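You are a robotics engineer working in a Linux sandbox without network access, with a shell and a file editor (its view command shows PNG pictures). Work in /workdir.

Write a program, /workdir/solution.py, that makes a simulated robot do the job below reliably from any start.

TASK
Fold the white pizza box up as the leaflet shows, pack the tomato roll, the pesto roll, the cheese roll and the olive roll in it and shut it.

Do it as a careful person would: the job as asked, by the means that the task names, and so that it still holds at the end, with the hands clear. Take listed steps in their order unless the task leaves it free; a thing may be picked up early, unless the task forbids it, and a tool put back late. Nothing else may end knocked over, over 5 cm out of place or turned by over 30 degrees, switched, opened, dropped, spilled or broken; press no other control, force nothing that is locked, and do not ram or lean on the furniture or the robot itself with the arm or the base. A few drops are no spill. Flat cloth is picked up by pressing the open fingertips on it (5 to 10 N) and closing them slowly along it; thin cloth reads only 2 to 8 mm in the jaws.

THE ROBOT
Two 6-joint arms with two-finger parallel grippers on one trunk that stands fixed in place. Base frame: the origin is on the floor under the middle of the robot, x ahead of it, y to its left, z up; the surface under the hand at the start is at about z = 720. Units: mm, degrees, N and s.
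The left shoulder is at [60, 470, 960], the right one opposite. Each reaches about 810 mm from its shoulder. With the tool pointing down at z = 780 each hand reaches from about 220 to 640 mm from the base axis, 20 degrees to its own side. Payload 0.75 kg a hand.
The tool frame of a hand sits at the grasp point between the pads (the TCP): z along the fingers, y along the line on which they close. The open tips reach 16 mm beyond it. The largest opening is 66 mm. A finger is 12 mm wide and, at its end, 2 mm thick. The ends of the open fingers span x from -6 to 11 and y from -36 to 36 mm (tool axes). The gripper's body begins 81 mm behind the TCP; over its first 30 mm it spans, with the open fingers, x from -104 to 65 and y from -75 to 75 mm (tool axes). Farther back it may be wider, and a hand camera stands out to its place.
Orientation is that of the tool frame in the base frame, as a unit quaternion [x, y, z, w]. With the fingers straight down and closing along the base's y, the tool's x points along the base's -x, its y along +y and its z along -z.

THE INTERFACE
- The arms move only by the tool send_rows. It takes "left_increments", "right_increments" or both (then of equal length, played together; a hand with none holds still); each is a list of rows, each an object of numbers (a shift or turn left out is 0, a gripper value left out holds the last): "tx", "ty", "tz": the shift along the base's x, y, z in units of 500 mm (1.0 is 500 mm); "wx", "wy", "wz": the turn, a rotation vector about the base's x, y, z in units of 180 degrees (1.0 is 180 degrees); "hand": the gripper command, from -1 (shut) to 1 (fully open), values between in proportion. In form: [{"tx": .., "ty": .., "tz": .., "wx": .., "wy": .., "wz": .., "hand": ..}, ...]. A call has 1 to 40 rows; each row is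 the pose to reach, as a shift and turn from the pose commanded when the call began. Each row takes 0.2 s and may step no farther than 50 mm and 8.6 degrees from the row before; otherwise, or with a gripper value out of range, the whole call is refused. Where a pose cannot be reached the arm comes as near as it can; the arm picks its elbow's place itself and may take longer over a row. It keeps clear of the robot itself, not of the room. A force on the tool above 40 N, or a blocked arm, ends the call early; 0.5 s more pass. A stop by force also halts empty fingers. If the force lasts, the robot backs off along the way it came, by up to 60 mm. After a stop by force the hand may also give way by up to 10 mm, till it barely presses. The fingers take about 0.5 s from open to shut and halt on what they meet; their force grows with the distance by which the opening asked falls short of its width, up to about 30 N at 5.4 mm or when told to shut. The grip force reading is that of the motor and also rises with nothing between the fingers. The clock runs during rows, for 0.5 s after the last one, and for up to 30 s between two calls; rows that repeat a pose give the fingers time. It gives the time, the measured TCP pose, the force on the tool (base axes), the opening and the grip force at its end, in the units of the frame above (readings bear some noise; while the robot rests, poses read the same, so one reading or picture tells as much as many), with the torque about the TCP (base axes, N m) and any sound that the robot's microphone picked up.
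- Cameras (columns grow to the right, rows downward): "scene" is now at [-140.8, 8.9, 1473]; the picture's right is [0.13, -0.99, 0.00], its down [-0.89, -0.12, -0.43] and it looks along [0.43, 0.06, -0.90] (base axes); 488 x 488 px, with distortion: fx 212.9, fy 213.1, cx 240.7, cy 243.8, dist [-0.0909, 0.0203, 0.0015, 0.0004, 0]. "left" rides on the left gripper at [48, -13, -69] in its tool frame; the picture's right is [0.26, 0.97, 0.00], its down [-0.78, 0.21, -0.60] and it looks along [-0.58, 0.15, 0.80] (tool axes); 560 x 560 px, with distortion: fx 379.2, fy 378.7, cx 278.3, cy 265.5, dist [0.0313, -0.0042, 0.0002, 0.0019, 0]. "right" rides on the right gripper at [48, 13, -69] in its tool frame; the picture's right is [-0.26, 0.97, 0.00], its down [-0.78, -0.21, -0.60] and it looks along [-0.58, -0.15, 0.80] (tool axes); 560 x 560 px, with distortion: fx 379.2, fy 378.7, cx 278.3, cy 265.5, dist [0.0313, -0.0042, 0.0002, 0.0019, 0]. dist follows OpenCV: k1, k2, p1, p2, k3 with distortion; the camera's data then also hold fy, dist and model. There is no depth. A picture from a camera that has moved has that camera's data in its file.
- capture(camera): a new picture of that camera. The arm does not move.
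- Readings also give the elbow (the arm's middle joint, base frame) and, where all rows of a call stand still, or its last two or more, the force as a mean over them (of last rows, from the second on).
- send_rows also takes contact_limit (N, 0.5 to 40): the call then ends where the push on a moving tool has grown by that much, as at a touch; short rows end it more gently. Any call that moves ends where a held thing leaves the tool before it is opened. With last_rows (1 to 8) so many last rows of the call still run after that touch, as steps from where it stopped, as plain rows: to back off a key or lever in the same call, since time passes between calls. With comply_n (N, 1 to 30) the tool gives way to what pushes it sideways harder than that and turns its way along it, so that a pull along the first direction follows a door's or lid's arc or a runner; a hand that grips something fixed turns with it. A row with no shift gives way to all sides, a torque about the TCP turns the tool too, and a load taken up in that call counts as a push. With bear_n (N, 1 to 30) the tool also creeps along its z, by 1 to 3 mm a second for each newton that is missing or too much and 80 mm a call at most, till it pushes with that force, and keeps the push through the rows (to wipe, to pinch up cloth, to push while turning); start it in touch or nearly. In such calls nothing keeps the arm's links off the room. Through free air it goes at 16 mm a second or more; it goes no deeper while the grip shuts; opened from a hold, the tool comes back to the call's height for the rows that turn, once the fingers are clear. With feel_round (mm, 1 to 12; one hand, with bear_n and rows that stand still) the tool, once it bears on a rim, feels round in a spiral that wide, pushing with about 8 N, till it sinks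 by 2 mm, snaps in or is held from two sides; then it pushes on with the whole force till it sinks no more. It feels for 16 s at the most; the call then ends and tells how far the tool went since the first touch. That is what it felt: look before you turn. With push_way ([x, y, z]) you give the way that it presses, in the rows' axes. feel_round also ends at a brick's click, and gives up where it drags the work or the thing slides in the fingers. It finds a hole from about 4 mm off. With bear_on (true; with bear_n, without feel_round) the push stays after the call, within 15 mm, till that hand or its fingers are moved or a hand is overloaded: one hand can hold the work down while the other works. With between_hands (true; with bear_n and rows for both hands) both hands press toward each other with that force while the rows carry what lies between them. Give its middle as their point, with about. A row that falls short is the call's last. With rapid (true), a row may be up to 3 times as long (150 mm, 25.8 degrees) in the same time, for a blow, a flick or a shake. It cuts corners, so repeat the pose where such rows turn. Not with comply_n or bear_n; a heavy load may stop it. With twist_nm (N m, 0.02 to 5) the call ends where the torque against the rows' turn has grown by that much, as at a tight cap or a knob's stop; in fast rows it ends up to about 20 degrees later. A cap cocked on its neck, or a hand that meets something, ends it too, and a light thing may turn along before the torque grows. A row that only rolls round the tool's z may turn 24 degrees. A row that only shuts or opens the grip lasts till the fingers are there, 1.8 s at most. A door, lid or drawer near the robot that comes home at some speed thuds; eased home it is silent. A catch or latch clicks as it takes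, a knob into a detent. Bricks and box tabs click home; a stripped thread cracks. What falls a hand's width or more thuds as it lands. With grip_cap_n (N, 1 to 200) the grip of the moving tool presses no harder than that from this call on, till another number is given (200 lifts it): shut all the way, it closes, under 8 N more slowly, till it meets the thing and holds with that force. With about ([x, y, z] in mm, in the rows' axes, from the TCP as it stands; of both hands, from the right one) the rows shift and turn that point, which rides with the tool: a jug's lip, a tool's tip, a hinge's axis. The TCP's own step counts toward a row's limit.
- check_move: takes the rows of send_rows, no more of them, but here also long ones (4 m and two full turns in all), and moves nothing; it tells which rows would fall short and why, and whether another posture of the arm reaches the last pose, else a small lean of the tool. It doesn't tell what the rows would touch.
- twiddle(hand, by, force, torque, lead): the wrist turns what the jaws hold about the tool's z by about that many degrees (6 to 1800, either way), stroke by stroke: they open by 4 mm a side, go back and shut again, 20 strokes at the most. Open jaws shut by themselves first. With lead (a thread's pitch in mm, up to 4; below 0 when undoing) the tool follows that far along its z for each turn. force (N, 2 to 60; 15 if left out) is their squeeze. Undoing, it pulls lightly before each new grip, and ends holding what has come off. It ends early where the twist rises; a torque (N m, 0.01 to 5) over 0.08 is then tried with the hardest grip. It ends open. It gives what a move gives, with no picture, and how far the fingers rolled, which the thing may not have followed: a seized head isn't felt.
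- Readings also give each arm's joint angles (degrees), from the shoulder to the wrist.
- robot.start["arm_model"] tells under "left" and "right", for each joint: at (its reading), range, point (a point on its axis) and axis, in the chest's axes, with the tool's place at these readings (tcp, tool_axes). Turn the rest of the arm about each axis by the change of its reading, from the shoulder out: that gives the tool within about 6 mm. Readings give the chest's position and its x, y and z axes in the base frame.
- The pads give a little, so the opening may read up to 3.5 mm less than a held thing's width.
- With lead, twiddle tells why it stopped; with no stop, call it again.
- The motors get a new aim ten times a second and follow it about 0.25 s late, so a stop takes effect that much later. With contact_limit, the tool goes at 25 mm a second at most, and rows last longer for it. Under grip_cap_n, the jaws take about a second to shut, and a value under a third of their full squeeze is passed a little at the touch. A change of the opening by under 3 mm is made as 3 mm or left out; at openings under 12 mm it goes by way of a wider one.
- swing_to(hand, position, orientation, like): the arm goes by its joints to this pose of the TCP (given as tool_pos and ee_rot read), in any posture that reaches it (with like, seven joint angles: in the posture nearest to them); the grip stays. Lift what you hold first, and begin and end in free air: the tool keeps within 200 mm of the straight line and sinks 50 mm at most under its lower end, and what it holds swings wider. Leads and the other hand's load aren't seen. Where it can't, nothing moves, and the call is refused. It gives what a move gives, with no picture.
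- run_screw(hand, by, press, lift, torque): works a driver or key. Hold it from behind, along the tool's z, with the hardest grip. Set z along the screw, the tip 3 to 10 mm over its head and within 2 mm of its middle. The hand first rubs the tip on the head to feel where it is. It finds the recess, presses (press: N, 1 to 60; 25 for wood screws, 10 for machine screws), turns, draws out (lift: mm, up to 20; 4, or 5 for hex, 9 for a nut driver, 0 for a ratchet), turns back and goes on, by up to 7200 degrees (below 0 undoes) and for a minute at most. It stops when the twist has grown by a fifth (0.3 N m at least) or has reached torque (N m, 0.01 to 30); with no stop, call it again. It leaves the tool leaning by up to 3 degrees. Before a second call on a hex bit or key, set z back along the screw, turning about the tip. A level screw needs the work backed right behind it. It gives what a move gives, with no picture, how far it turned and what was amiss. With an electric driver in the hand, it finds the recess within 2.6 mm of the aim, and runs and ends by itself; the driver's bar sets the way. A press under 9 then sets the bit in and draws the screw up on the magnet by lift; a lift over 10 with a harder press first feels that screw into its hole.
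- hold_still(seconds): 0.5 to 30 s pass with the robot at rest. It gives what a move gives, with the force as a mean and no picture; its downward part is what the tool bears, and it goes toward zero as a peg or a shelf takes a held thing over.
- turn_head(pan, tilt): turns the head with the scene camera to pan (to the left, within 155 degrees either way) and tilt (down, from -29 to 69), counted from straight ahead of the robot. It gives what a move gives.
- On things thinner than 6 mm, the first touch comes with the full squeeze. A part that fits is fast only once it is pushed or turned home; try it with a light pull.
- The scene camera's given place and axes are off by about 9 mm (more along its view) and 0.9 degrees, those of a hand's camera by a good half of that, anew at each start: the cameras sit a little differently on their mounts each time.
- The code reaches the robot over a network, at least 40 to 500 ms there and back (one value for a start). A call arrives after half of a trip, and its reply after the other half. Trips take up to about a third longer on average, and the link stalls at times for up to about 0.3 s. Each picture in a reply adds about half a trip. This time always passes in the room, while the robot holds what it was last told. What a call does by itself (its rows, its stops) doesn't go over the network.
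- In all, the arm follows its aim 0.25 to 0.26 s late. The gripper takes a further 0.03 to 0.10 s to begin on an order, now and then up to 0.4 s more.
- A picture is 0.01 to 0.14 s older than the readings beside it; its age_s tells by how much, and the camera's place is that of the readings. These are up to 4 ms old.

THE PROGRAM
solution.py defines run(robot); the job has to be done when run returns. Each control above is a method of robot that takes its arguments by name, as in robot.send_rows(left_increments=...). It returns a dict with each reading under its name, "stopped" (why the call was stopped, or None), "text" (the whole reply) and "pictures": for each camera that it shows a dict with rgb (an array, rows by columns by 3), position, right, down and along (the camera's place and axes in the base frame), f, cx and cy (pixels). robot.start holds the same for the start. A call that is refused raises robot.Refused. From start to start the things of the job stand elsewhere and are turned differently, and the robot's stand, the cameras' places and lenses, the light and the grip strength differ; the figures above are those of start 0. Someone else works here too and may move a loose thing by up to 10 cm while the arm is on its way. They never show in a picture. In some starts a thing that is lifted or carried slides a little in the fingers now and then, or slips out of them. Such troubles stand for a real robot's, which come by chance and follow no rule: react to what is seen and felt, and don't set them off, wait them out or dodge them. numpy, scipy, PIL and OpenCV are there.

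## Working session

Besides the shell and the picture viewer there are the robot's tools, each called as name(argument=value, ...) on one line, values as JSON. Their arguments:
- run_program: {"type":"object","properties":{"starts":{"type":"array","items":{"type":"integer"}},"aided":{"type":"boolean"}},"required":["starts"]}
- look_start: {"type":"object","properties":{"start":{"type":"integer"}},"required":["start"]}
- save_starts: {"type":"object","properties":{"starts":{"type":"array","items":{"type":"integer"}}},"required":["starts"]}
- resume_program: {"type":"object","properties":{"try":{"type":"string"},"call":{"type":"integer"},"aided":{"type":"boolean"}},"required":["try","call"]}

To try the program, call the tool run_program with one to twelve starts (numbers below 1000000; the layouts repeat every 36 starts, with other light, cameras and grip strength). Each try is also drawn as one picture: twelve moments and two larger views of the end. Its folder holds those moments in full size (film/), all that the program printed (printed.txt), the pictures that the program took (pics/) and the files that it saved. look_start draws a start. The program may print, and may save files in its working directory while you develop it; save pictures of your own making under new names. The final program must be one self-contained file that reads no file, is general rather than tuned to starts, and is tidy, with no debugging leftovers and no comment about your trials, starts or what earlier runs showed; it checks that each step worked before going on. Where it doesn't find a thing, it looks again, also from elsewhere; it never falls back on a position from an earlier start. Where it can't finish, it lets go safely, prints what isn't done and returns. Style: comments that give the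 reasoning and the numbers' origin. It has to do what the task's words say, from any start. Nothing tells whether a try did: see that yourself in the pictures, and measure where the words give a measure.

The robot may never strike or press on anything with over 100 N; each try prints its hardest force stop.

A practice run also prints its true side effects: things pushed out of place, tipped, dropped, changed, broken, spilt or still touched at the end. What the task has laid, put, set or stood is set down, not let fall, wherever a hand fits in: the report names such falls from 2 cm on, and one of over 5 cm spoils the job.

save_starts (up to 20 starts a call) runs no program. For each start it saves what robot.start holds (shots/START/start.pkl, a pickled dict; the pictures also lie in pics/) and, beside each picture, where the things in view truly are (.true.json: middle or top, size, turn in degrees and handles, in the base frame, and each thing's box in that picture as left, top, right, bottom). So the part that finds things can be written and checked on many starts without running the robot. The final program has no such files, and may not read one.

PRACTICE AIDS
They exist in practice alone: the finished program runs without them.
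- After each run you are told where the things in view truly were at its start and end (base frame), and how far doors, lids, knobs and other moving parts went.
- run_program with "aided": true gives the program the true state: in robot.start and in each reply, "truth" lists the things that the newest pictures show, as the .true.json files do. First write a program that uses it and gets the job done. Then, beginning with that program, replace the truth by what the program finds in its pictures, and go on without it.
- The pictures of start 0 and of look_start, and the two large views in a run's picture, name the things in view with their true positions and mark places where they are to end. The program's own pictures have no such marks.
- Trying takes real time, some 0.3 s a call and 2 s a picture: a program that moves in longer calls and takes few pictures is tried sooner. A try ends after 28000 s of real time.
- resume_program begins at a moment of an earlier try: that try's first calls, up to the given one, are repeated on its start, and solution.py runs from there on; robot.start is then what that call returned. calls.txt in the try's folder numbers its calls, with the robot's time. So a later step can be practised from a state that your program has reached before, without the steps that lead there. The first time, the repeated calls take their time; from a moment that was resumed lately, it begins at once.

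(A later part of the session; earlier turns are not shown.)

run_program(starts=[89,90,94,95,97,99,100,102,103,104,105,107], aided=true)

```text
start 89: the program ran to its end; ended at 1221 s after 633 calls; force stops 3, the hardest at 50 N; side effects: none; picture: runs/106_start89/film.png
truly, at the start (base frame, mm): white pizza box middle [451.0, 351.0, 721.0], turned 2.0 degrees; tomato roll middle [529.0, -122.0, 742.0], turned -45.0 degrees; white pizza box inside top [451.0, 352.0, 723.0], turned 2.0 degrees; pesto roll middle [465.0, -58.0, 742.0], turned 35.0 degrees; cheese roll middle [461.0, -190.0, 742.0], turned 115.0 degrees; olive roll middle [397.0, -127.0, 742.0], turned -165.0 degrees; white pizza box front wall middle [456.0, 231.0, 721.0], turned to -0.0 degrees (shut 90.0, open 0.0); white pizza box wall top middle [457.0, 202.0, 721.0], turned to -0.0 degrees (shut 90.0, open 0.0); white pizza box left front ear middle [332.0, 225.0, 721.0], turned to -0.0 degrees (shut 90.0, open 0.0); white pizza box inner wall middle [458.0, 174.0, 721.0], turned to -0.0 degrees (shut 90.0, open 0.0); white pizza box left side middle [326.0, 345.0, 721.0], turned to 0.0 degrees (shut 90.0, open 0.0); white pizza box right front ear middle [580.0, 236.0, 721.0], turned to -0.0 degrees (shut 90.0, open 0.0); white pizza box right side middle [575.0, 356.0, 721.0], turned to 0.0 degrees (shut 90.0, open 0.0); white pizza box back wall middle [446.0, 470.0, 721.0], turned to -0.0 degrees (shut 90.0, open 0.0); white pizza box left back ear middle [321.0, 464.0, 721.0], turned to 0.0 degrees (shut 90.0, open 0.0); serving board middle [463.0, -124.0, 726.0], turned -45.0 degrees
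truly, at the end (base frame, mm): white pizza box middle [419.0, 156.0, 721.0], turned -1.0 degrees; white pizza box back wall middle [421.0, 251.0, 747.0], turned to 87.6 degrees (shut 90.0, open 0.0); white pizza box lid middle [419.0, 163.0, 769.0], turned to 94.5 degrees (shut 90.0, open 0.0); white pizza box left lid wing middle [324.0, 162.0, 749.0], turned to 88.0 degrees (shut 90.0, open 0.0); white pizza box left side middle [320.0, 158.0, 747.0], turned to 89.7 degrees (shut 90.0, open 0.0); white pizza box right lid wing middle [514.0, 158.0, 749.0], turned to 88.0 degrees (shut 90.0, open 0.0)
truly, parts that move: white pizza box front wall turns from 90 (shut) to 0 (open) degrees: -0 at the start, -3.2 to 91.5 on the way, 89.4 at the end; white pizza box wall top turns from 90 (shut) to 0 (open) degrees: -0 at the start, -0.2 to 96.8 on the way, 88.5 at the end; white pizza box left front ear turns from 90 (shut) to 0 (open) degrees: -0 at the start, -10.6 to 154.9 on the way, 89.6 at the end; white pizza box inner wall turns from 90 (shut) to 0 (open) degrees: -0 at the start, -0.1 to 109.2 on the way, 90.7 at the end; white pizza box left side turns from 90 (shut) to 0 (open) degrees: 0 at the start, 0 to 141.2 on the way, 89.7 at the end; white pizza box right front ear turns from 90 (shut) to 0 (open) degrees: -0 at the start, -27.8 to 149.7 on the way, 89.6 at the end; white pizza box right side turns from 90 (shut) to 0 (open) degrees: 0 at the start, 0 to 148.1 on the way, 89.6 at the end; white pizza box back wall turns from 90 (shut) to 0 (open) degrees: -0 at the start, -0.6 to 90.5 on the way, 87.6 at the end
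end(F19 max155) 213lookl [-5  0  1] NFE88/88; bend(F20 max158) 224lookl [-3  0  1] NBE89/88; bend(F22 max150) 243lookl [-5 -1  1] FFE88/88; bend(F21 max155) 255lookl [-4 -1  0] FBE89/88;
== turn_in_ears ck257 t509 [408.0, 254.0] y1 FS87 FFE88 FBE88 NS83 NFE88 NBE88
 nip(F34 max26) 273lookl [-5 -1  1] IW6/9; carry_by_side(F20) 283lookl [-5  0  1]; nip(F34 max40) 299lookl [-6 -1  1] IW14/17; carry_by_side(F21) 309lookl [-4 -1  1]; 324cal [ 1.   0.  -0.4 -1.8 -0.5 -1.7] [393.8  82.2   0.1];
== start_inner_wall ck324 t620 [394.0, 79.0] y-1 IW17 FS85 FFE88 NS83 NFE88
  ! 346 ['lock_front', 'roll_front'] stopped in row 3 (right hand): the held thing left the tool; []
 roll_front(F29)  ! 359 ['lock_front', 'seat_front']  ['heard: click, click']
 seat_front(F34) 376lookl [-1  2  1];
== lock_front ck376 t716 [393.0, 79.0] y-1 FW89 WT90 IW90 FS90 FFE90 FBE88 NS89 NFE90 NBE88
 nip(F30 max8) 392lookl [1 2 1] LF6/nan;  ! 405 ['fold', 'nip'] stopped in row 2 (left hand): the force on the tool passed i []
 nip(F32 max42) 408lookl [1 2 1] LF17/nan; 415lookl [-1  2  1]; lift_lid(F27 max0) 425lookl [1 2 1] BW34/36 L0/nan LF18/nan;
== raise_back ck425 t813 [420.0, 37.0] y0 FW90 WT90 IW91 BW36 FS90 FFE90 FBE90 NS89 NFE90 NBE90
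 428lookl [0 1 2]; bend(F21 max154) 441lookl [ 2 -3  1] FWG86/nan BW25/nan; 444lookl [0 2 1]; 448lookl [-1  2  2]; bend(F24 max154) 459lookl [2 4 1] NWG88/nan BW23/nan; 462lookl [0 1 1]; 464lookl [2 2 1] LF1/6 BW23/nan; bend(F24 max131) 475lookl [1 3 1] LF76/nan;
== fold_lid_flaps ck479 t956 [418.0, 12.0] y-1 BW31 L-10 LF77 FWG88 NWG88
 481lookr [-1  2  1]; 484board [ 401. -298.  -42.] [392.0, -306.0]; move_roll(F25) 500lookr [-1  3  1]; 503board [ 399. -300.  -43.] [392.0, -306.0]; move_roll(F24) 519lookr [-1  3  1]; 522board [ 400. -299.  -43.] [392.0, -306.0]; move_roll(F25) 538lookr [-1  2  1]; 541board [ 401. -298.  -43.] [392.0, -306.0]; move_roll(F23) 557lookr [-1  3  1];
== pack ck558 t1075 [416.0, 13.0] y-1 FW89 WT88 IW91 BW31 LF77 FS90 FFE90 NS89 NFE90 NBE90
 560lookl [0 2 1] BW30/31 L-10/-10 LF75/nan; close_lid(F19) 603lookl [1 0 0] L93/92 BW88/nan LF90/88;
== shut ck603 t1169 [416.0, 11.0] y-1 FW89 WT88 IW91 L92 LF88 FFE90 NS90 NWG88 NFE90 NBE90
 drag_box(F24) 614lookl [-3  1  1]; 617board [ 393. -309.  -44.] [392.0, -306.0]; drag_board(F32) 631board [ 475. -115.  -44.] [476.0, -113.0];
== put_board_back ck631 t1217 [419.0, 156.0] y-1 FW89 WT88 IW91 BW88 L94 LF85 FFE90 NFE90 NBE90
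END [419.0, 156.0] y-1 BW88 L94 FWG88 FBE90 NS90 NWG88 NBE90

start 90: the program ran to its end; ended at 1212 s after 633 calls; force stops 4, the hardest at 50 N; side effects: none; picture: runs/106_start90/film.png
truly, at the start (base frame, mm): white pizza box middle [471.0, 305.0, 721.0], turned 34.0 degrees; tomato roll middle [430.0, 16.0, 742.0], turned 36.0 degrees; white pizza box inside top [470.0, 306.0, 723.0], turned 34.0 degrees; pesto roll middle [357.0, -38.0, 742.0], turned 116.0 degrees; cheese roll middle [487.0, -62.0, 742.0], turned -164.0 degrees; olive roll middle [414.0, -115.0, 742.0], turned -84.0 degrees; white pizza box front wall middle [537.0, 205.0, 721.0], turned to -0.0 degrees (shut 90.0, open 0.0); white pizza box left side middle [367.0, 236.0, 721.0], turned to 0.0 degrees (shut 90.0, open 0.0); white pizza box back wall middle [405.0, 405.0, 721.0], turned to -0.0 degrees (shut 90.0, open 0.0); white pizza box wall top middle [553.0, 181.0, 721.0], turned to -0.0 degrees (shut 90.0, open 0.0); white pizza box right side middle [575.0, 374.0, 721.0], turned to 0.0 degrees (shut 90.0, open 0.0); white pizza box left front ear middle [434.0, 136.0, 721.0], turned to -0.0 degrees (shut 90.0, open 0.0); white pizza box inner wall middle [569.0, 157.0, 721.0], turned to -0.0 degrees (shut 90.0, open 0.0); white pizza box left back ear middle [301.0, 335.0, 721.0], turned to 0.0 degrees (shut 90.0, open 0.0); white pizza box right front ear middle [641.0, 274.0, 721.0], turned to -0.0 degrees (shut 90.0, open 0.0); white pizza box right back ear middle [509.0, 473.0, 721.0], turned to 0.0 degrees (shut 90.0, open 0.0)
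truly, at the end (base frame, mm): white pizza box middle [415.0, 226.0, 721.0], turned 0.0 degrees; white pizza box back wall middle [415.0, 321.0, 747.0], turned to 87.6 degrees (shut 90.0, open 0.0); white pizza box lid middle [415.0, 233.0, 769.0], turned to 94.5 degrees (shut 90.0, open 0.0); white pizza box left lid wing middle [320.0, 230.0, 749.0], turned to 88.0 degrees (shut 90.0, open 0.0); white pizza box left side middle [316.0, 226.0, 747.0], turned to 89.6 degrees (shut 90.0, open 0.0); white pizza box right lid wing middle [510.0, 230.0, 749.0], turned to 88.1 degrees (shut 90.0, open 0.0); white pizza box right side middle [514.0, 226.0, 747.0], turned to 89.6 degrees (shut 90.0, open 0.0); white pizza box wall top middle [415.0, 135.0, 773.0], turned to 89.2 degrees (shut 90.0, open 0.0); white pizza box left front ear middle [345.0, 135.0, 747.0], turned to 89.6 degrees (shut 90.0, open 0.0); white pizza box lid flap middle [415.0, 143.0, 745.0], turned to 85.3 degrees (shut 90.0, open 0.0); white pizza box front wall middle [415.0, 132.0, 747.0], turned to 89.4 degrees (shut 90.0, open 0.0)
truly, parts that move: white pizza box front wall turns from 90 (shut) to 0 (open) degrees: -0 at the start, -2.2 to 91.3 on the way, 89.4 at the end; white pizza box left side turns from 90 (shut) to 0 (open) degrees: 0 at the start, 0 to 141.2 on the way, 89.6 at the end; white pizza box back wall turns from 90 (shut) to 0 (open) degrees: -0 at the start, -0.5 to 90.5 on the way, 87.6 at the end; white pizza box wall top turns from 90 (shut) to 0 (open) degrees: -0 at the start, -0.1 to 96.1 on the way, 89.2 at the end; white pizza box right side turns from 90 (shut) to 0 (open) degrees: 0 at the start, 0 to 148.8 on the way, 89.6 at the end; white pizza box left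 front ear turns from 90 (shut) to 0 (open) degrees: -0 at the start, -10.8 to 155.1 on the way, 89.6 at the end; white pizza box inner wall turns from 90 (shut) to 0 (open) degrees: -0 at the start, -0 to 109.6 on the way, 90 at the end; white pizza box left back ear turns from 90 (shut) to 0 (open) degrees: 0 at the start, -11 to 158 on the way, 89.5 at the end
d(F17 max155) 218lookl [ 4 -3  0] NFE87/87; bend(F19 max158) 229lookl [ 6 -3  0] NBE89/88; bend(F22 max151) 247lookl [ 4 -3  0] FFE88/88; bend(F19 max155) 259lookl [ 6 -3  0] FBE89/88;
== turn_in_ears ck261 t513 [398.0, 257.0] y2 FS89 FFE88 FBE88 NS83 NFE87 NBE88
 nip(F34 max2) 277lookl [ 4 -3  0] IW0/2; carry_by_side(F22) 287lookl [ 6 -3  0]; nip(F34 max32) 303lookl [ 5 -4  0] IW9/12; nip(F34 max43) 319lookl [ 6 -3  0] IW17/19; carry_by_side(F27) 329lookl [ 4 -4  0]; 344cal [ 0.6  0.2 -0.2 -3.8 -0.4 -1.3] [391.8  78.9  -0.6];
== start_inner_wall ck344 t650 [386.0, 82.0] y-1 IW19 FS86 FFE88 NS83 NFE87
  ! 366 ['lock_front', 'roll_front'] stopped in row 3 (right hand): the held thing left the tool; []
 roll_front(F30)  ! 378 ['lock_front', 'seat_front']  ['heard: click, click']
 seat_front(F31) 396lookl [ 6 -2  0];
== lock_front ck396 t745 [385.0, 81.0] y-1 FW89 WT91 IW89 FS89 FFE90 FBE88 NS89 NFE90 NBE88
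  ! 409 ['fold', 'nip'] stopped in row 1 (left hand): the force on the tool passed i []
 nip(F37 max34) 412lookl [ 6 -2  0] LF13/nan; 419lookl [ 5 -3  0]; lift_lid(F28 max0) 429lookl [ 6 -3  0] BW34/34 L-1/nan LF12/nan;
== raise_back ck429 t815 [417.0, 42.0] y0 FW90 WT91 IW90 BW34 FS89 FFE90 FBE90 NS89 NFE90 NBE90
 432lookl [ 5 -3  0]; bend(F23 max150) 444lookl [ 6 -1  0] FWG88/nan BW34/nan; 447lookl [ 5 -1  0]; bend(F25 max153) 459lookl [7 0 0] NWG87/nan BW33/nan; 462lookl [ 5 -4  0]; 464lookl [5 0 0] LF-0/-0 BW32/nan; bend(F26 max129) 475lookl [3 1 0] LF78/76;
== fold_lid_flaps ck479 t946 [415.0, 18.0] y0 L-1 LF76 FWG88 NWG87
 481lookr [ 3 -5  0]; 484board [ 403. -302.   34.] [403.0, -300.0]; move_roll(F26) 500lookr [ 4 -4  0]; 503board [ 404. -301.   34.] [403.0, -300.0]; move_roll(F26) 519lookr [ 4 -4  0]; 522board [ 402. -300.   34.] [403.0, -300.0]; move_roll(F27) 538lookr [ 5 -4  0]; 541board [ 403. -302.   34.] [403.0, -300.0]; move_roll(F25) 557lookr [ 4 -4  0];
== pack ck558 t1065 [414.0, 18.0] y0 FW89 WT89 IW90 BW31 LF76 FS89 FFE90 NS89 NFE90 NBE90
 560lookl [ 5 -2  0] BW31/31 L-1/-1 LF78/nan; close_lid(F19) 603lookl [ 7 -2  0] L94/92 BW87/nan LF90/87;
== shut ck603 t1158 [414.0, 18.0] y0 FW89 WT89 IW90 L92 LF87 FFE90 NS90 NWG88 NFE90 NBE90
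 drag_box(F23) 614lookl [6 1 0]; 617board [ 404. -301.   34.] [403.0, -300.0]; drag_board(F33) 631board [431. -47.  37.] [430.0, -48.0];
== put_board_back ck631 t1207 [415.0, 226.0] y0 FW89 WT89 IW90 BW88 LF85 FFE90 FBE90 NFE90 NBE90
END [415.0, 226.0] y0 WT89 BW88 L94 FS90 FWG88 FBE90 NS90 NWG88 NFE90 NBE90

start 94: the program ran to its end; ended at 1466 s after 651 calls; force stops 3, the hardest at 46 N; side effects: none; picture: runs/106_start94/film.png
truly, at the start (base frame, mm): white pizza box middle [455.0, 323.0, 721.0], turned 21.0 degrees; tomato roll middle [405.0, -11.0, 742.0], turned 38.0 degrees; white pizza box inside top [454.0, 325.0, 723.0], turned 21.0 degrees; pesto roll middle [334.0, -67.0, 742.0], turned 118.0 degrees; cheese roll middle [464.0, -86.0, 742.0], turned -162.0 degrees; olive roll middle [394.0, -142.0, 742.0], turned -82.0 degrees; white pizza box left side middle [338.0, 279.0, 721.0], turned to 0.0 degrees (shut 90.0, open 0.0); white pizza box front wall middle [497.0, 211.0, 721.0], turned to -0.0 degrees (shut 90.0, open 0.0); white pizza box left front ear middle [381.0, 167.0, 721.0], turned to -0.0 degrees (shut 90.0, open 0.0); white pizza box wall top middle [507.0, 184.0, 721.0], turned to -0.0 degrees (shut 90.0, open 0.0); serving board middle [399.0, -76.0, 726.0], turned 38.0 degrees; white pizza box inner wall middle [517.0, 158.0, 721.0], turned to -0.0 degrees (shut 90.0, open 0.0); white pizza box back wall middle [412.0, 435.0, 721.0], turned to -0.0 degrees (shut 90.0, open 0.0); white pizza box left back ear middle [296.0, 390.0, 721.0], turned to 0.0 degrees (shut 90.0, open 0.0); white pizza box right side middle [571.0, 367.0, 721.0], turned to 0.0 degrees (shut 90.0, open 0.0); white pizza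 box right front ear middle [614.0, 255.0, 721.0], turned to -0.0 degrees (shut 90.0, open 0.0)
truly, at the end (base frame, mm): white pizza box middle [421.0, 198.0, 721.0], turned 0.0 degrees; white pizza box back wall middle [421.0, 293.0, 747.0], turned to 87.6 degrees (shut 90.0, open 0.0); white pizza box lid middle [421.0, 205.0, 769.0], turned to 94.5 degrees (shut 90.0, open 0.0); white pizza box left lid wing middle [326.0, 202.0, 749.0], turned to 88.0 degrees (shut 90.0, open 0.0); white pizza box left side middle [322.0, 198.0, 747.0], turned to 89.6 degrees (shut 90.0, open 0.0); white pizza box right lid wing middle [517.0, 203.0, 749.0], turned to 88.0 degrees (shut 90.0, open 0.0); white pizza box right side middle [521.0, 199.0, 747.0], turned to 89.6 degrees (shut 90.0, open 0.0); white pizza box wall top middle [422.0, 107.0, 773.0], turned to 88.2 degrees (shut 90.0, open 0.0); white pizza box left front ear middle [352.0, 107.0, 747.0], turned to 89.6 degrees (shut 90.0, open 0.0); white pizza box lid flap middle [422.0, 116.0, 745.0], turned to 85.3 degrees (shut 90.0, open 0.0)
truly, parts that move: white pizza box left side turns from 90 (shut) to 0 (open) degrees: 0 at the start, 0 to 141 on the way, 89.6 at the end; white pizza box front wall turns from 90 (shut) to 0 (open) degrees: -0 at the start, -0.7 to 91.3 on the way, 89.4 at the end; white pizza box left front ear turns from 90 (shut) to 0 (open) degrees: -0 at the start, -10.5 to 152.6 on the way, 89.6 at the end; white pizza box wall top turns from 90 (shut) to 0 (open) degrees: -0 at the start, -0.2 to 97.4 on the way, 88.2 at the end; white pizza box inner wall turns from 90 (shut) to 0 (open) degrees: -0 at the start, -0 to 109.9 on the way, 91 at the end; white pizza box back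 wall turns from 90 (shut) to 0 (open) degrees: -0 at the start, -0.5 to 90.5 on the way, 87.6 at the end; white pizza box left back ear turns from 90 (shut) to 0 (open) degrees: 0 at the start, -10.7 to 157.9 on the way, 89.5 at the end; white pizza box right side turns from 90 (shut) to 0 (open) degrees: 0 at the start, 0 to 148.2 on the way, 89.6 at the end
86 FBE-13 NS84 NFE-1 NBE-1
 carry_by_side(F26) 213lookl [-2  2  0]; bend(F19 max153) 230lookl [-2  4 -1] NFE87/87; bend(F20 max158) 241lookl [-2  4 -1] NBE89/88; bend(F21 max150) 260lookl [-2  6  0] FFE88/88; bend(F20 max156) 272lookl [-4  7 -1] FBE88/87;
== turn_in_ears ck274 t627 [413.0, 247.0] y1 FS88 FFE88 FBE87 NS83 NFE87 NBE88
 nip(F36 max2) 290lookl [-2  4 -1] IW-0/0; nip(F35 max30) 306lookl [-3  4 -1] IW10/12; nip(F34 max40) 322lookl [-1  6 -1] IW16/18; carry_by_side(F29) 332lookl [-2  3  0]; 347cal [ 1.2  0.3 -0.1 -2.  -1.6  2.9] [392.9  73.6  -0.1];
== start_inner_wall ck347 t774 [394.0, 72.0] y0 IW18 FS86 FFE88 NS83 NFE87
  ! 369 ['lock_front', 'roll_front'] stopped in row 3 (right hand): the held thing left the tool; []
 roll_front(F32)  ! 381 ['lock_front', 'seat_front']  ['heard: click, click']
 seat_front(F34) 399lookl [-1  5  0];
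== lock_front ck399 t887 [393.0, 71.0] y0 FW89 WT89 IW90 FS90 FFE90 FBE87 NS89 NFE90 NBE88
 nip(F29 max6) 415lookl [-5  5  0] LF2/nan; nip(F32 max36) 431lookl [-5  5  0] LF15/nan; 438lookl [-1  4  0]; lift_lid(F31 max0) 448lookl [-2  5  0] BW35/35 L-1/nan LF15/nan;
== raise_back ck448 t1001 [422.0, 38.0] y0 FW90 WT89 IW91 BW35 FS90 FFE90 FBE90 NS89 NFE90 NBE90
 451lookl [-1  5  0]; bend(F26 max150) 463lookl [-3 10  0] FWG87/nan BW35/nan; 466lookl [-1  7 -1]; bend(F30 max151) 477lookl [-5  5 -1] NWG90/nan BW35/34; 480lookl [-1  4 -1]; 482lookl [-3  9 -1] LF-2/-1 BW34/nan; bend(F28 max129) 493lookl [-7  9 -1] LF79/76;
== fold_lid_flaps ck497 t1144 [420.0, 13.0] y1 BW33 L-1 LF76 FWG88 NWG88
 499lookr [-2  1 -1]; 502board [ 400. -299.   37.] [398.0, -305.0]; move_roll(F31) 518lookr [-2  2 -1]; 521board [ 401. -298.   38.] [398.0, -305.0]; move_roll(F28) 537lookr [-1  1 -1]; 540board [ 399. -300.   37.] [398.0, -305.0]; move_roll(F32) 556lookr [-1  2 -1]; 559board [ 400. -299.   38.] [398.0, -305.0]; move_roll(F28) 575lookr [-1  1 -1];
== pack ck576 t1293 [419.0, 13.0] y1 FW89 WT88 IW91 BW33 LF76 FS90 FFE90 NS89 NFE90 NBE90
 578lookl [-3  5 -1] BW32/nan L0/-1 LF84/76; close_lid(F23) 621lookl [1 6 0] L93/92 BW87/nan LF90/87;
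== shut ck621 t1401 [419.0, 11.0] y0 FW89 WT88 IW91 L92 LF87 FFE90 NS90 NWG88 NFE90 NBE90
 drag_box(F26) 632lookl [-2  7 -1]; 635board [ 398. -298.   39.] [398.0, -305.0]; drag_board(F35) 649board [406. -69.  40.] [407.0, -74.0];
== put_board_back ck649 t1460 [421.0, 198.0] y0 FW89 WT88 IW91 BW88 LF85 FFE90 FBE90 NFE90 NBE90
END [421.0, 198.0] y0 WT88 BW88 L94 FS90 FWG88 FBE90 NS90 NWG88 NFE90 NBE90

start 95: the program ran to its end; ended at 722 s after 341 calls; force stops 2, the hardest at 40 N; side effects: roll board was pushed out of place; picture: runs/106_start95/film.png
truly, at the start (base frame, mm): white pizza box middle [414.0, 229.0, 721.0], turned 32.0 degrees; tomato roll middle [415.0, -228.0, 742.0], turned -124.0 degrees; white pizza box inside top [413.0, 231.0, 723.0], turned 32.0 degrees; pesto roll middle [466.0, -154.0, 742.0], turned -44.0 degrees; cheese roll middle [336.0, -174.0, 742.0], turned 36.0 degrees; olive roll middle [386.0, -100.0, 742.0], turned 116.0 degrees; white pizza box left side middle [309.0, 163.0, 721.0], turned to 0.0 degrees (shut 90.0, open 0.0); white pizza box left front ear middle [372.0, 62.0, 721.0], turned to -0.0 degrees (shut 90.0, open 0.0); serving board middle [401.0, -164.0, 726.0], turned -124.0 degrees; white pizza box front wall middle [478.0, 128.0, 721.0], turned to -0.0 degrees (shut 90.0, open 0.0); white pizza box left back ear middle [246.0, 265.0, 721.0], turned to 0.0 degrees (shut 90.0, open 0.0); white pizza box wall top middle [493.0, 103.0, 721.0], turned to -0.0 degrees (shut 90.0, open 0.0); white pizza box inner wall middle [508.0, 79.0, 721.0], turned to -0.0 degrees (shut 90.0, open 0.0); white pizza box back wall middle [351.0, 331.0, 721.0], turned to -0.0 degrees (shut 90.0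, open 0.0); white pizza box right side middle [520.0, 295.0, 721.0], turned to 0.0 degrees (shut 90.0, open 0.0); white pizza box right front ear middle [583.0, 193.0, 721.0], turned to -0.0 degrees (shut 90.0, open 0.0)
truly, at the end (base frame, mm): white pizza box middle [386.0, 75.0, 722.0], turned -2.0 degrees; tomato roll middle [410.0, -366.0, 742.0], turned -124.0 degrees; white pizza box inside top [386.0, 77.0, 723.0], turned -2.0 degrees; pesto roll middle [460.0, -291.0, 742.0], turned -44.0 degrees; cheese roll middle [331.0, -313.0, 742.0], turned 36.0 degrees; olive roll middle [381.0, -238.0, 742.0], turned 116.0 degrees; white pizza box left side middle [284.0, 78.0, 747.0], turned to 84.2 degrees (shut 90.0, open 0.0); white pizza box left back ear middle [316.0, 169.0, 750.0], turned to 87.3 degrees (shut 90.0, open 0.0); white pizza box left front ear middle [311.0, -14.0, 750.0], turned to 89.9 degrees (shut 90.0, open 0.0); white pizza box inner wall middle [383.0, -26.0, 773.0], turned to 59.0 degrees (shut 90.0, open 0.0); white pizza box wall top middle [382.0, -52.0, 763.0], turned to 56.5 degrees (shut 90.0, open 0.0); white pizza box front wall middle [383.0, -36.0, 741.0], turned to 49.1 degrees (shut 90.0, open 0.0); white pizza box back wall middle [389.0, 195.0, 722.0], turned to 0.0 degrees (shut 90.0, open 0.0); white pizza box right back ear middle [459.0, 165.0, 747.0], turned to 87.1 degrees (shut 90.0, open 0.0); white pizza box right front ear middle [453.0, -18.0, 747.0], turned to 89.9 degrees (shut 90.0, open 0.0); white pizza box right side middle [485.0, 72.0, 747.0], turned to 89.3 degrees (shut 90.0, open 0.0)
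truly, parts that move: white pizza box left side turns from 90 (shut) to 0 (open) degrees: 0 at the start, 0 to 141.1 on the way, 84.2 at the end; white pizza box left front ear turns from 90 (shut) to 0 (open) degrees: -0 at the start, -9.3 to 154.9 on the way, 89.9 at the end; white pizza box front wall turns from 90 (shut) to 0 (open) degrees: -0 at the start, -1.5 to 91 on the way, 49.1 at the end; white pizza box left back ear turns from 90 (shut) to 0 (open) degrees: 0 at the start, -9.6 to 157.5 on the way, 87.3 at the end; white pizza box wall top turns from 90 (shut) to 0 (open) degrees: -0 at the start, -0.5 to 97.8 on the way, 56.5 at the end; white pizza box inner wall turns from 90 (shut) to 0 (open) degrees: -0 at the start, -0 to 101.6 on the way, 59 at the end; white pizza box back wall turns from 90 (shut) to 0 (open) degrees: -0 at the start, -0.8 to 0.2 on the way, 0 at the end; white pizza box right side turns from 90 (shut) to 0 (open) degrees: 0 at the start, 0 to 149.1 on the way, 89.3 at the end
 survey_box survey_board 20cal [-0.1  0.2 -0.3 -1.   0.6 -2.9] [415.4 231.9  32.2]; 35cal [-1.5  0.1 -0.8  5.4 -0.5  0.4] [414.7 232.   32. ]; edge 230.0;
== get_ready ck37 t69 [414.0, 229.0] y32 
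 39board [ 401. -155.  -35.] [401.0, -164.0]; 41board [ 402. -154.  -35.] [401.0, -164.0]; drag_board(F29) 55board [ 396. -292.  -34.] [395.0, -302.0];
== make_room ck56 t98 [414.0, 229.0] y32 
 58lookl [1 2 0]; drag_box(F19) 69lookl [1 2 0]; nip(F31 max13) 85lookl [1 2 0] FS13/13; sweep(F26 max149) 101lookl [1 4 0] FS89/89 FFE-21/-15 FBE-16/-15; carry_by_side(F16) 113lookl [1 2 1];  ! 124 ['fold', 'nip'] stopped in row 17 (left hand): the force on the tool passed  []
 nip(F33 max13) 129lookl [0 2 0] NS12/13; carry_by_side(F25) 139lookl [0 3 0];  ! 150 ['fold', 'sweep'] stopped in row 30 (left hand): the force on the tool passed  []
 sweep(F28 max141) 156lookl [-1  3  0] NS83/82 NFE-1/-1 NBE-2/-1;
== raise_sides ck158 t328 [428.0, 220.0] y-1 FS86 NS82 NFE-1 NBE-1
 carry_by_side(F22) 168lookl [0 2 0]; bend(F19 max155) 185lookl [0 2 0] NFE88/88; bend(F19 max158) 196lookl [1 3 0] NBE88/87; bend(F18 max152) 216lookl [0 3 0] FFE88/88; bend(F19 max155) 228lookl [0 3 0] FBE88/87;
== turn_in_ears ck230 t500 [410.0, 250.0] y0 FS89 FFE88 FBE87 NS82 NFE88 NBE87
 nip(F32 max26) 246lookl [0 2 0] IW3/5; nip(F32 max35) 262lookl [6 1 0] IW11/14; carry_by_side(F24) 272lookl [1 2 1]; 287cal [-1.5 -0.8  0.3  5.5 -0.8  0.2] [390.8  79.5  -0.6];
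== start_inner_wall ck287 t606 [390.0, 76.0] y-1 IW14 FS86 FFE88 NS82 NFE88
 roll_front(F32) seat_front(F28) 328lookr [1 4 1]; 341lookl [3 4 1] FW48/49 IW77/59;
FAILED 341 GiveUp('the front wall does not lock') ['lock_front:1583'] [386.0, 75.0] y-2 FW49 WT56 IW59 FS89 FFE90 FBE87 NS84 NFE90 NBE87

start 97: the program ran to its end; ended at 1137 s after 579 calls; force stops 2, the hardest at 40 N; side effects: none; picture: runs/106_start97/film.png
truly, at the start (base frame, mm): white pizza box middle [400.0, 237.0, 721.0], turned 20.0 degrees; tomato roll middle [508.0, -46.0, 742.0], turned 10.0 degrees; white pizza box inside top [399.0, 238.0, 723.0], turned 20.0 degrees; pesto roll middle [419.0, -62.0, 742.0], turned 90.0 degrees; cheese roll middle [525.0, -140.0, 742.0], turned 170.0 degrees; olive roll middle [437.0, -156.0, 742.0], turned -110.0 degrees; serving board middle [472.0, -101.0, 726.0], turned 10.0 degrees; white pizza box left side middle [283.0, 194.0, 721.0], turned to 0.0 degrees (shut 90.0, open 0.0); white pizza box front wall middle [441.0, 124.0, 721.0], turned to -0.0 degrees (shut 90.0, open 0.0); white pizza box left front ear middle [324.0, 81.0, 721.0], turned to -0.0 degrees (shut 90.0, open 0.0); white pizza box wall top middle [451.0, 97.0, 721.0], turned to -0.0 degrees (shut 90.0, open 0.0); white pizza box back wall middle [358.0, 349.0, 721.0], turned to -0.0 degrees (shut 90.0, open 0.0); white pizza box inner wall middle [461.0, 71.0, 721.0], turned to -0.0 degrees (shut 90.0, open 0.0); white pizza box left back ear middle [242.0, 306.0, 721.0], turned to 0.0 degrees (shut 90.0, open 0.0); white pizza box right side middle [517.0, 280.0, 721.0], turned to 0.0 degrees (shut 90.0, open 0.0); white pizza box right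 front ear middle [558.0, 167.0, 721.0], turned to -0.0 degrees (shut 90.0, open 0.0)
truly, at the end (base frame, mm): white pizza box middle [429.0, 160.0, 721.0], turned -2.0 degrees; white pizza box left back ear middle [361.0, 253.0, 747.0], turned to 89.5 degrees (shut 90.0, open 0.0); white pizza box back wall middle [432.0, 255.0, 747.0], turned to 87.6 degrees (shut 90.0, open 0.0); white pizza box lid middle [429.0, 167.0, 769.0], turned to 94.5 degrees (shut 90.0, open 0.0); white pizza box left lid wing middle [334.0, 168.0, 749.0], turned to 88.0 degrees (shut 90.0, open 0.0); white pizza box left side middle [330.0, 163.0, 747.0], turned to 89.6 degrees (shut 90.0, open 0.0); white pizza box right lid wing middle [524.0, 162.0, 749.0], turned to 88.0 degrees (shut 90.0, open 0.0)
truly, parts that move: white pizza box left side turns from 90 (shut) to 0 (open) degrees: 0 at the start, 0 to 141 on the way, 89.6 at the end; white pizza box front wall turns from 90 (shut) to 0 (open) degrees: -0 at the start, -1.6 to 91.1 on the way, 89.4 at the end; white pizza box left front ear turns from 90 (shut) to 0 (open) degrees: -0 at the start, -10.3 to 154.6 on the way, 89.6 at the end; white pizza box wall top turns from 90 (shut) to 0 (open) degrees: -0 at the start, -0.1 to 97.9 on the way, 87 at the end; white pizza box back wall turns from 90 (shut) to 0 (open) degrees: -0 at the start, -0.8 to 90.5 on the way, 87.6 at the end; white pizza box inner wall turns from 90 (shut) to 0 (open) degrees: -0 at the start, -0 to 109.2 on the way, 92.2 at the end; white pizza box left back ear turns from 90 (shut) to 0 (open) degrees: 0 at the start, -10.6 to 157.5 on the way, 89.5 at the end; white pizza box right side turns from 90 (shut) to 0 (open) degrees: 0 at the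 start, 0 to 152 on the way, 90.1 at the end
431.0, 225.0] y-1 FS86 NS84 NFE-1 NBE-1
 carry_by_side(F27) 168lookl [-2  3  0]; bend(F19 max155) 185lookl [-5  4  0] NFE87/88; bend(F18 max158) 196lookl [-4  3  1] NBE88/87; bend(F24 max149) 215lookl [-4  3  0] FFE88/88; bend(F22 max155) 227lookl [-4  4  0] FBE89/88;
== turn_in_ears ck229 t466 [410.0, 248.0] y0 FS89 FFE88 FBE88 NS84 NFE88 NBE87
 nip(F35 max6) 245lookl [-5  2  1] IW4/6; nip(F36 max36) 261lookl [-5  2  1] IW12/15; carry_by_side(F30) 271lookl [-3  2  1]; 286cal [ 0.2 -0.3  0.2  0.7 -0.3  2.2] [391.8  77.4  -0.6];
== start_inner_wall ck286 t563 [395.0, 75.0] y-1 IW15 FS86 FFE88 NS84 NFE88
  ! 307 ['roll_front', 'trace'] stopped in row 14 (right hand): the held thing left the tool []
  ! 309 ['lock_front', 'roll_front'] stopped in row 2 (right hand): the held thing left the tool; []
 roll_front(F32)  ! 318 ['lock_front', 'seat_front']  ['heard: click, click']
 seat_front(F29) 339lookl [-3  2  0];
== lock_front ck339 t662 [394.0, 76.0] y-1 FW89 WT89 IW90 FS90 FFE90 FBE88 NS89 NFE90 NBE87
 nip(F33 max34) 355lookl [-3  3  0] LF13/nan; 362lookl [-3  3  0]; lift_lid(F30 max0) 372lookl [-4  3  1] BW35/34 L-3/nan LF15/nan;
== raise_back ck372 t733 [427.0, 37.0] y-1 FW90 WT88 IW92 BW34 FS90 FFE90 FBE90 NS89 NFE90 NBE90
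 375lookl [-2  2  1]; bend(F24 max149) 388lookl [-3  5  1] FWG87/nan BW35/nan; 391lookl [-4  4  1]; bend(F28 max150) 403lookl [3 2 1] NWG86/nan BW34/nan; 406lookl [-4  2  1]; 410lookl [-3  5  1] LF2/2 BW33/nan; bend(F25 max129) 421lookl [-5  4  1] LF76/nan;
== fold_lid_flaps ck425 t872 [424.0, 10.0] y-1 L-1 LF76 FWG87 NWG86
 427lookr [-3  3  0]; 430board [ 401. -277.   11.] [402.0, -285.0]; move_roll(F28) 446lookr [-3  3  0]; 449board [ 402. -279.   10.] [402.0, -285.0]; move_roll(F26) 465lookr [-3  3  0]; 468board [ 400. -275.    9.] [402.0, -285.0]; move_roll(F29) 484lookr [-3  4  0]; 487board [ 401. -277.   10.] [402.0, -285.0]; move_roll(F25) 503lookr [-3  4  0];
== pack ck504 t990 [424.0, 10.0] y-1 FW89 WT87 IW92 BW31 LF76 FS90 FFE90 NS89 NFE90 NBE90
 506lookl [-2  2  1] BW30/31 L-1/-1 LF75/nan; close_lid(F33) 549lookl [0 2 0] L94/93 BW87/nan LF90/86;
== shut ck549 t1084 [428.0, 8.0] y-1 FW89 WT87 IW92 L93 LF86 FFE90 NS90 NWG88 NFE90 NBE90
 drag_box(F25) 560lookl [-4  3  1]; 563board [ 402. -279.   10.] [402.0, -285.0]; drag_board(F24) 577board [475. -85.  12.] [477.0, -96.0];
== put_board_back ck577 t1132 [429.0, 160.0] y-2 FW89 WT87 IW92 BW88 L94 LF85 FFE90 NFE90 NBE90
END [429.0, 160.0] y-2 BW88 L94 FWG88 FBE90 NS90 NWG88 NBE90

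start 99: the program ran to its end; ended at 1201 s after 594 calls; force stops 4, the hardest at 46 N; side effects: none; picture: runs/106_start99/film.png
truly, at the start (base frame, mm): white pizza box middle [410.0, 193.0, 721.0], turned -12.0 degrees; tomato roll middle [335.0, -80.0, 742.0], turned 93.0 degrees; white pizza box inside top [410.0, 195.0, 723.0], turned -12.0 degrees; pesto roll middle [339.0, -169.0, 742.0], turned 173.0 degrees; cheese roll middle [431.0, -75.0, 742.0], turned -107.0 degrees; olive roll middle [435.0, -165.0, 742.0], turned -27.0 degrees; serving board middle [385.0, -122.0, 726.0], turned 93.0 degrees; white pizza box back wall middle [434.0, 310.0, 721.0], turned to -0.0 degrees (shut 90.0, open 0.0); white pizza box left side middle [288.0, 218.0, 721.0], turned to 0.0 degrees (shut 90.0, open 0.0); white pizza box left back ear middle [312.0, 335.0, 721.0], turned to 0.0 degrees (shut 90.0, open 0.0); white pizza box right side middle [532.0, 168.0, 721.0], turned to 0.0 degrees (shut 90.0, open 0.0); white pizza box front wall middle [385.0, 76.0, 721.0], turned to -0.0 degrees (shut 90.0, open 0.0); white pizza box right back ear middle [556.0, 285.0, 721.0], turned to 0.0 degrees (shut 90.0, open 0.0); white pizza box wall top middle [380.0, 47.0, 721.0], turned to -0.0 degrees (shut 90.0, open 0.0); white pizza box left front ear middle [263.0, 101.0, 721.0], turned to -0.0 degrees (shut 90.0, open 0.0); white pizza box right front ear middle [507.0, 50.0, 721.0], turned to -0.0 degrees (shut 90.0, open 0.0)
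truly, at the end (base frame, mm): white pizza box middle [423.0, 117.0, 721.0], turned -1.0 degrees; white pizza box back wall middle [424.0, 212.0, 747.0], turned to 87.6 degrees (shut 90.0, open 0.0); white pizza box lid middle [423.0, 124.0, 769.0], turned to 94.5 degrees (shut 90.0, open 0.0); white pizza box left lid wing middle [327.0, 123.0, 749.0], turned to 88.0 degrees (shut 90.0, open 0.0)
truly, parts that move: white pizza box back wall turns from 90 (shut) to 0 (open) degrees: -0 at the start, -0.7 to 90.5 on the way, 87.6 at the end; white pizza box left side turns from 90 (shut) to 0 (open) degrees: 0 at the start, 0 to 140.8 on the way, 89.6 at the end; white pizza box left back ear turns from 90 (shut) to 0 (open) degrees: 0 at the start, -10.3 to 157.8 on the way, 89.5 at the end; white pizza box right side turns from 90 (shut) to 0 (open) degrees: 0 at the start, 0 to 149 on the way, 89.7 at the end; white pizza box front wall turns from 90 (shut) to 0 (open) degrees: -0 at the start, -3.4 to 91.8 on the way, 89.4 at the end; white pizza box right back ear turns from 90 (shut) to 0 (open) degrees: 0 at the start, -31.7 to 153.1 on the way, 89.5 at the end; white pizza box wall top turns from 90 (shut) to 0 (open) degrees: -0 at the start, -0.1 to 96.9 on the way, 89.4 at the end; white pizza box left front ear turns from 90 (shut) to 0 (open) degrees: -0 at the start, -10.1 to 154.1 on the way, 89.6 at the end
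232.0] y-1 FS86 FFE-14 FBE-15 NS84 NFE-1 NBE-1
 carry_by_side(F24) 185lookl [ 1 -4  0]; bend(F22 max154) 202lookl [-1 -4 -1] NFE88/88; bend(F22 max158) 213lookl [-1 -4 -1] NBE88/88; bend(F21 max147) 232lookl [ 0 -5  0] FFE87/87; bend(F18 max153) 244lookl [ 0 -3  0] FBE88/87;
== turn_in_ears ck246 t517 [408.0, 261.0] y1 FS88 FFE87 FBE87 NS83 NFE88 NBE88
 nip(F33 max28) 262lookl [ 0 -4 -1] IW7/10; nip(F34 max42) 278lookl [-1 -4  0] IW15/18; carry_by_side(F29) 288lookl [-2 -4  0]; 303cal [ 0.3 -0.5  0.4 -2.2  1.6  3. ] [392.3  78.6  -0.2];
== start_inner_wall ck303 t614 [393.0, 82.0] y0 IW18 FS85 FFE87 NS83 NFE88 NBE88
  ! 324 ['roll_front', 'trace'] stopped in row 6 (right hand): the held thing left the tool; []
 roll_front(F32)  ! 338 ['lock_front', 'seat_front']  ['heard: click, click']
 seat_front(F31) 355lookl [-1 -4  0];
== lock_front ck355 t714 [389.0, 81.0] y-1 FW89 WT91 IW88 FS90 FFE90 FBE87 NS89 NFE90 NBE88
  ! 368 ['fold', 'nip'] stopped in row 2 (left hand): the force on the tool passed i []
 nip(F37 max36) 371lookl [ 0 -3  0] LF13/nan; 378lookl [-1 -4  0]; lift_lid(F18 max0) 388lookl [-2 -3 -1] BW35/34 L-2/nan LF12/nan;
== raise_back ck388 t786 [427.0, 45.0] y0 FW90 WT91 IW90 BW34 FS90 FFE90 FBE90 NS89 NFE90 NBE90
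 391lookl [-1 -5  0]; bend(F25 max151) 403lookl [-1 -2  0] FWG87/nan BW34/nan; 406lookl [-2 -5 -1]; bend(F29 max152) 418lookl [-2 -1 -1] NWG88/nan BW34/nan; 421lookl [-2 -6  0]; 423lookl [-1 -1  0] LF-1/-2 BW33/nan; bend(F26 max129) 434lookl [-2 -3  0] LF77/nan;
== fold_lid_flaps ck438 t926 [423.0, 20.0] y0 BW32 L-1 LF76 FWG88 NWG87
 440lookr [-2 -5  0]; 445board [ 376. -259.    1.] [384.0, -253.0]; move_roll(F31) 461lookr [-2 -4 -1]; 464board [ 386. -258.    1.] [384.0, -253.0]; move_roll(F27) 480lookr [-2 -5  0]; 483board [ 387. -257.    2.] [384.0, -253.0]; move_roll(F30) 499lookr [-2 -5  0]; 502board [ 397. -259.    0.] [384.0, -253.0]; move_roll(F26) 518lookr [-2 -4  0];
== pack ck519 t1053 [423.0, 20.0] y0 FW89 WT89 IW90 LF76 FS90 FFE90 NS89 NFE90 NBE90
 521lookl [-1 -4  0] BW32/32 L-0/-1 LF80/nan; close_lid(F20) 564lookl [ 2 -4 -1] L95/93 BW87/nan LF90/87;
== shut ck564 t1150 [423.0, 19.0] y0 FW89 WT89 IW90 L93 LF87 FFE90 NS90 NWG88 NFE90 NBE90
 drag_box(F26) 575lookl [-2 -5  0]; 578board [ 377. -258.    1.] [385.0, -254.0]; drag_board(F31) 592board [ 395. -124.    2.] [401.0, -120.0];
== put_board_back ck592 t1196 [423.0, 117.0] y-1 FW89 WT89 IW90 L94 LF85 FFE90 NS90 NWG88 NFE90
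END [423.0, 117.0] y-1 BW88 L94 FBE90 NWG88 NBE90

start 100: the program ran to its end; ended at 1351 s after 646 calls; force stops 3, the hardest at 51 N; side effects: none; picture: runs/106_start100/film.png
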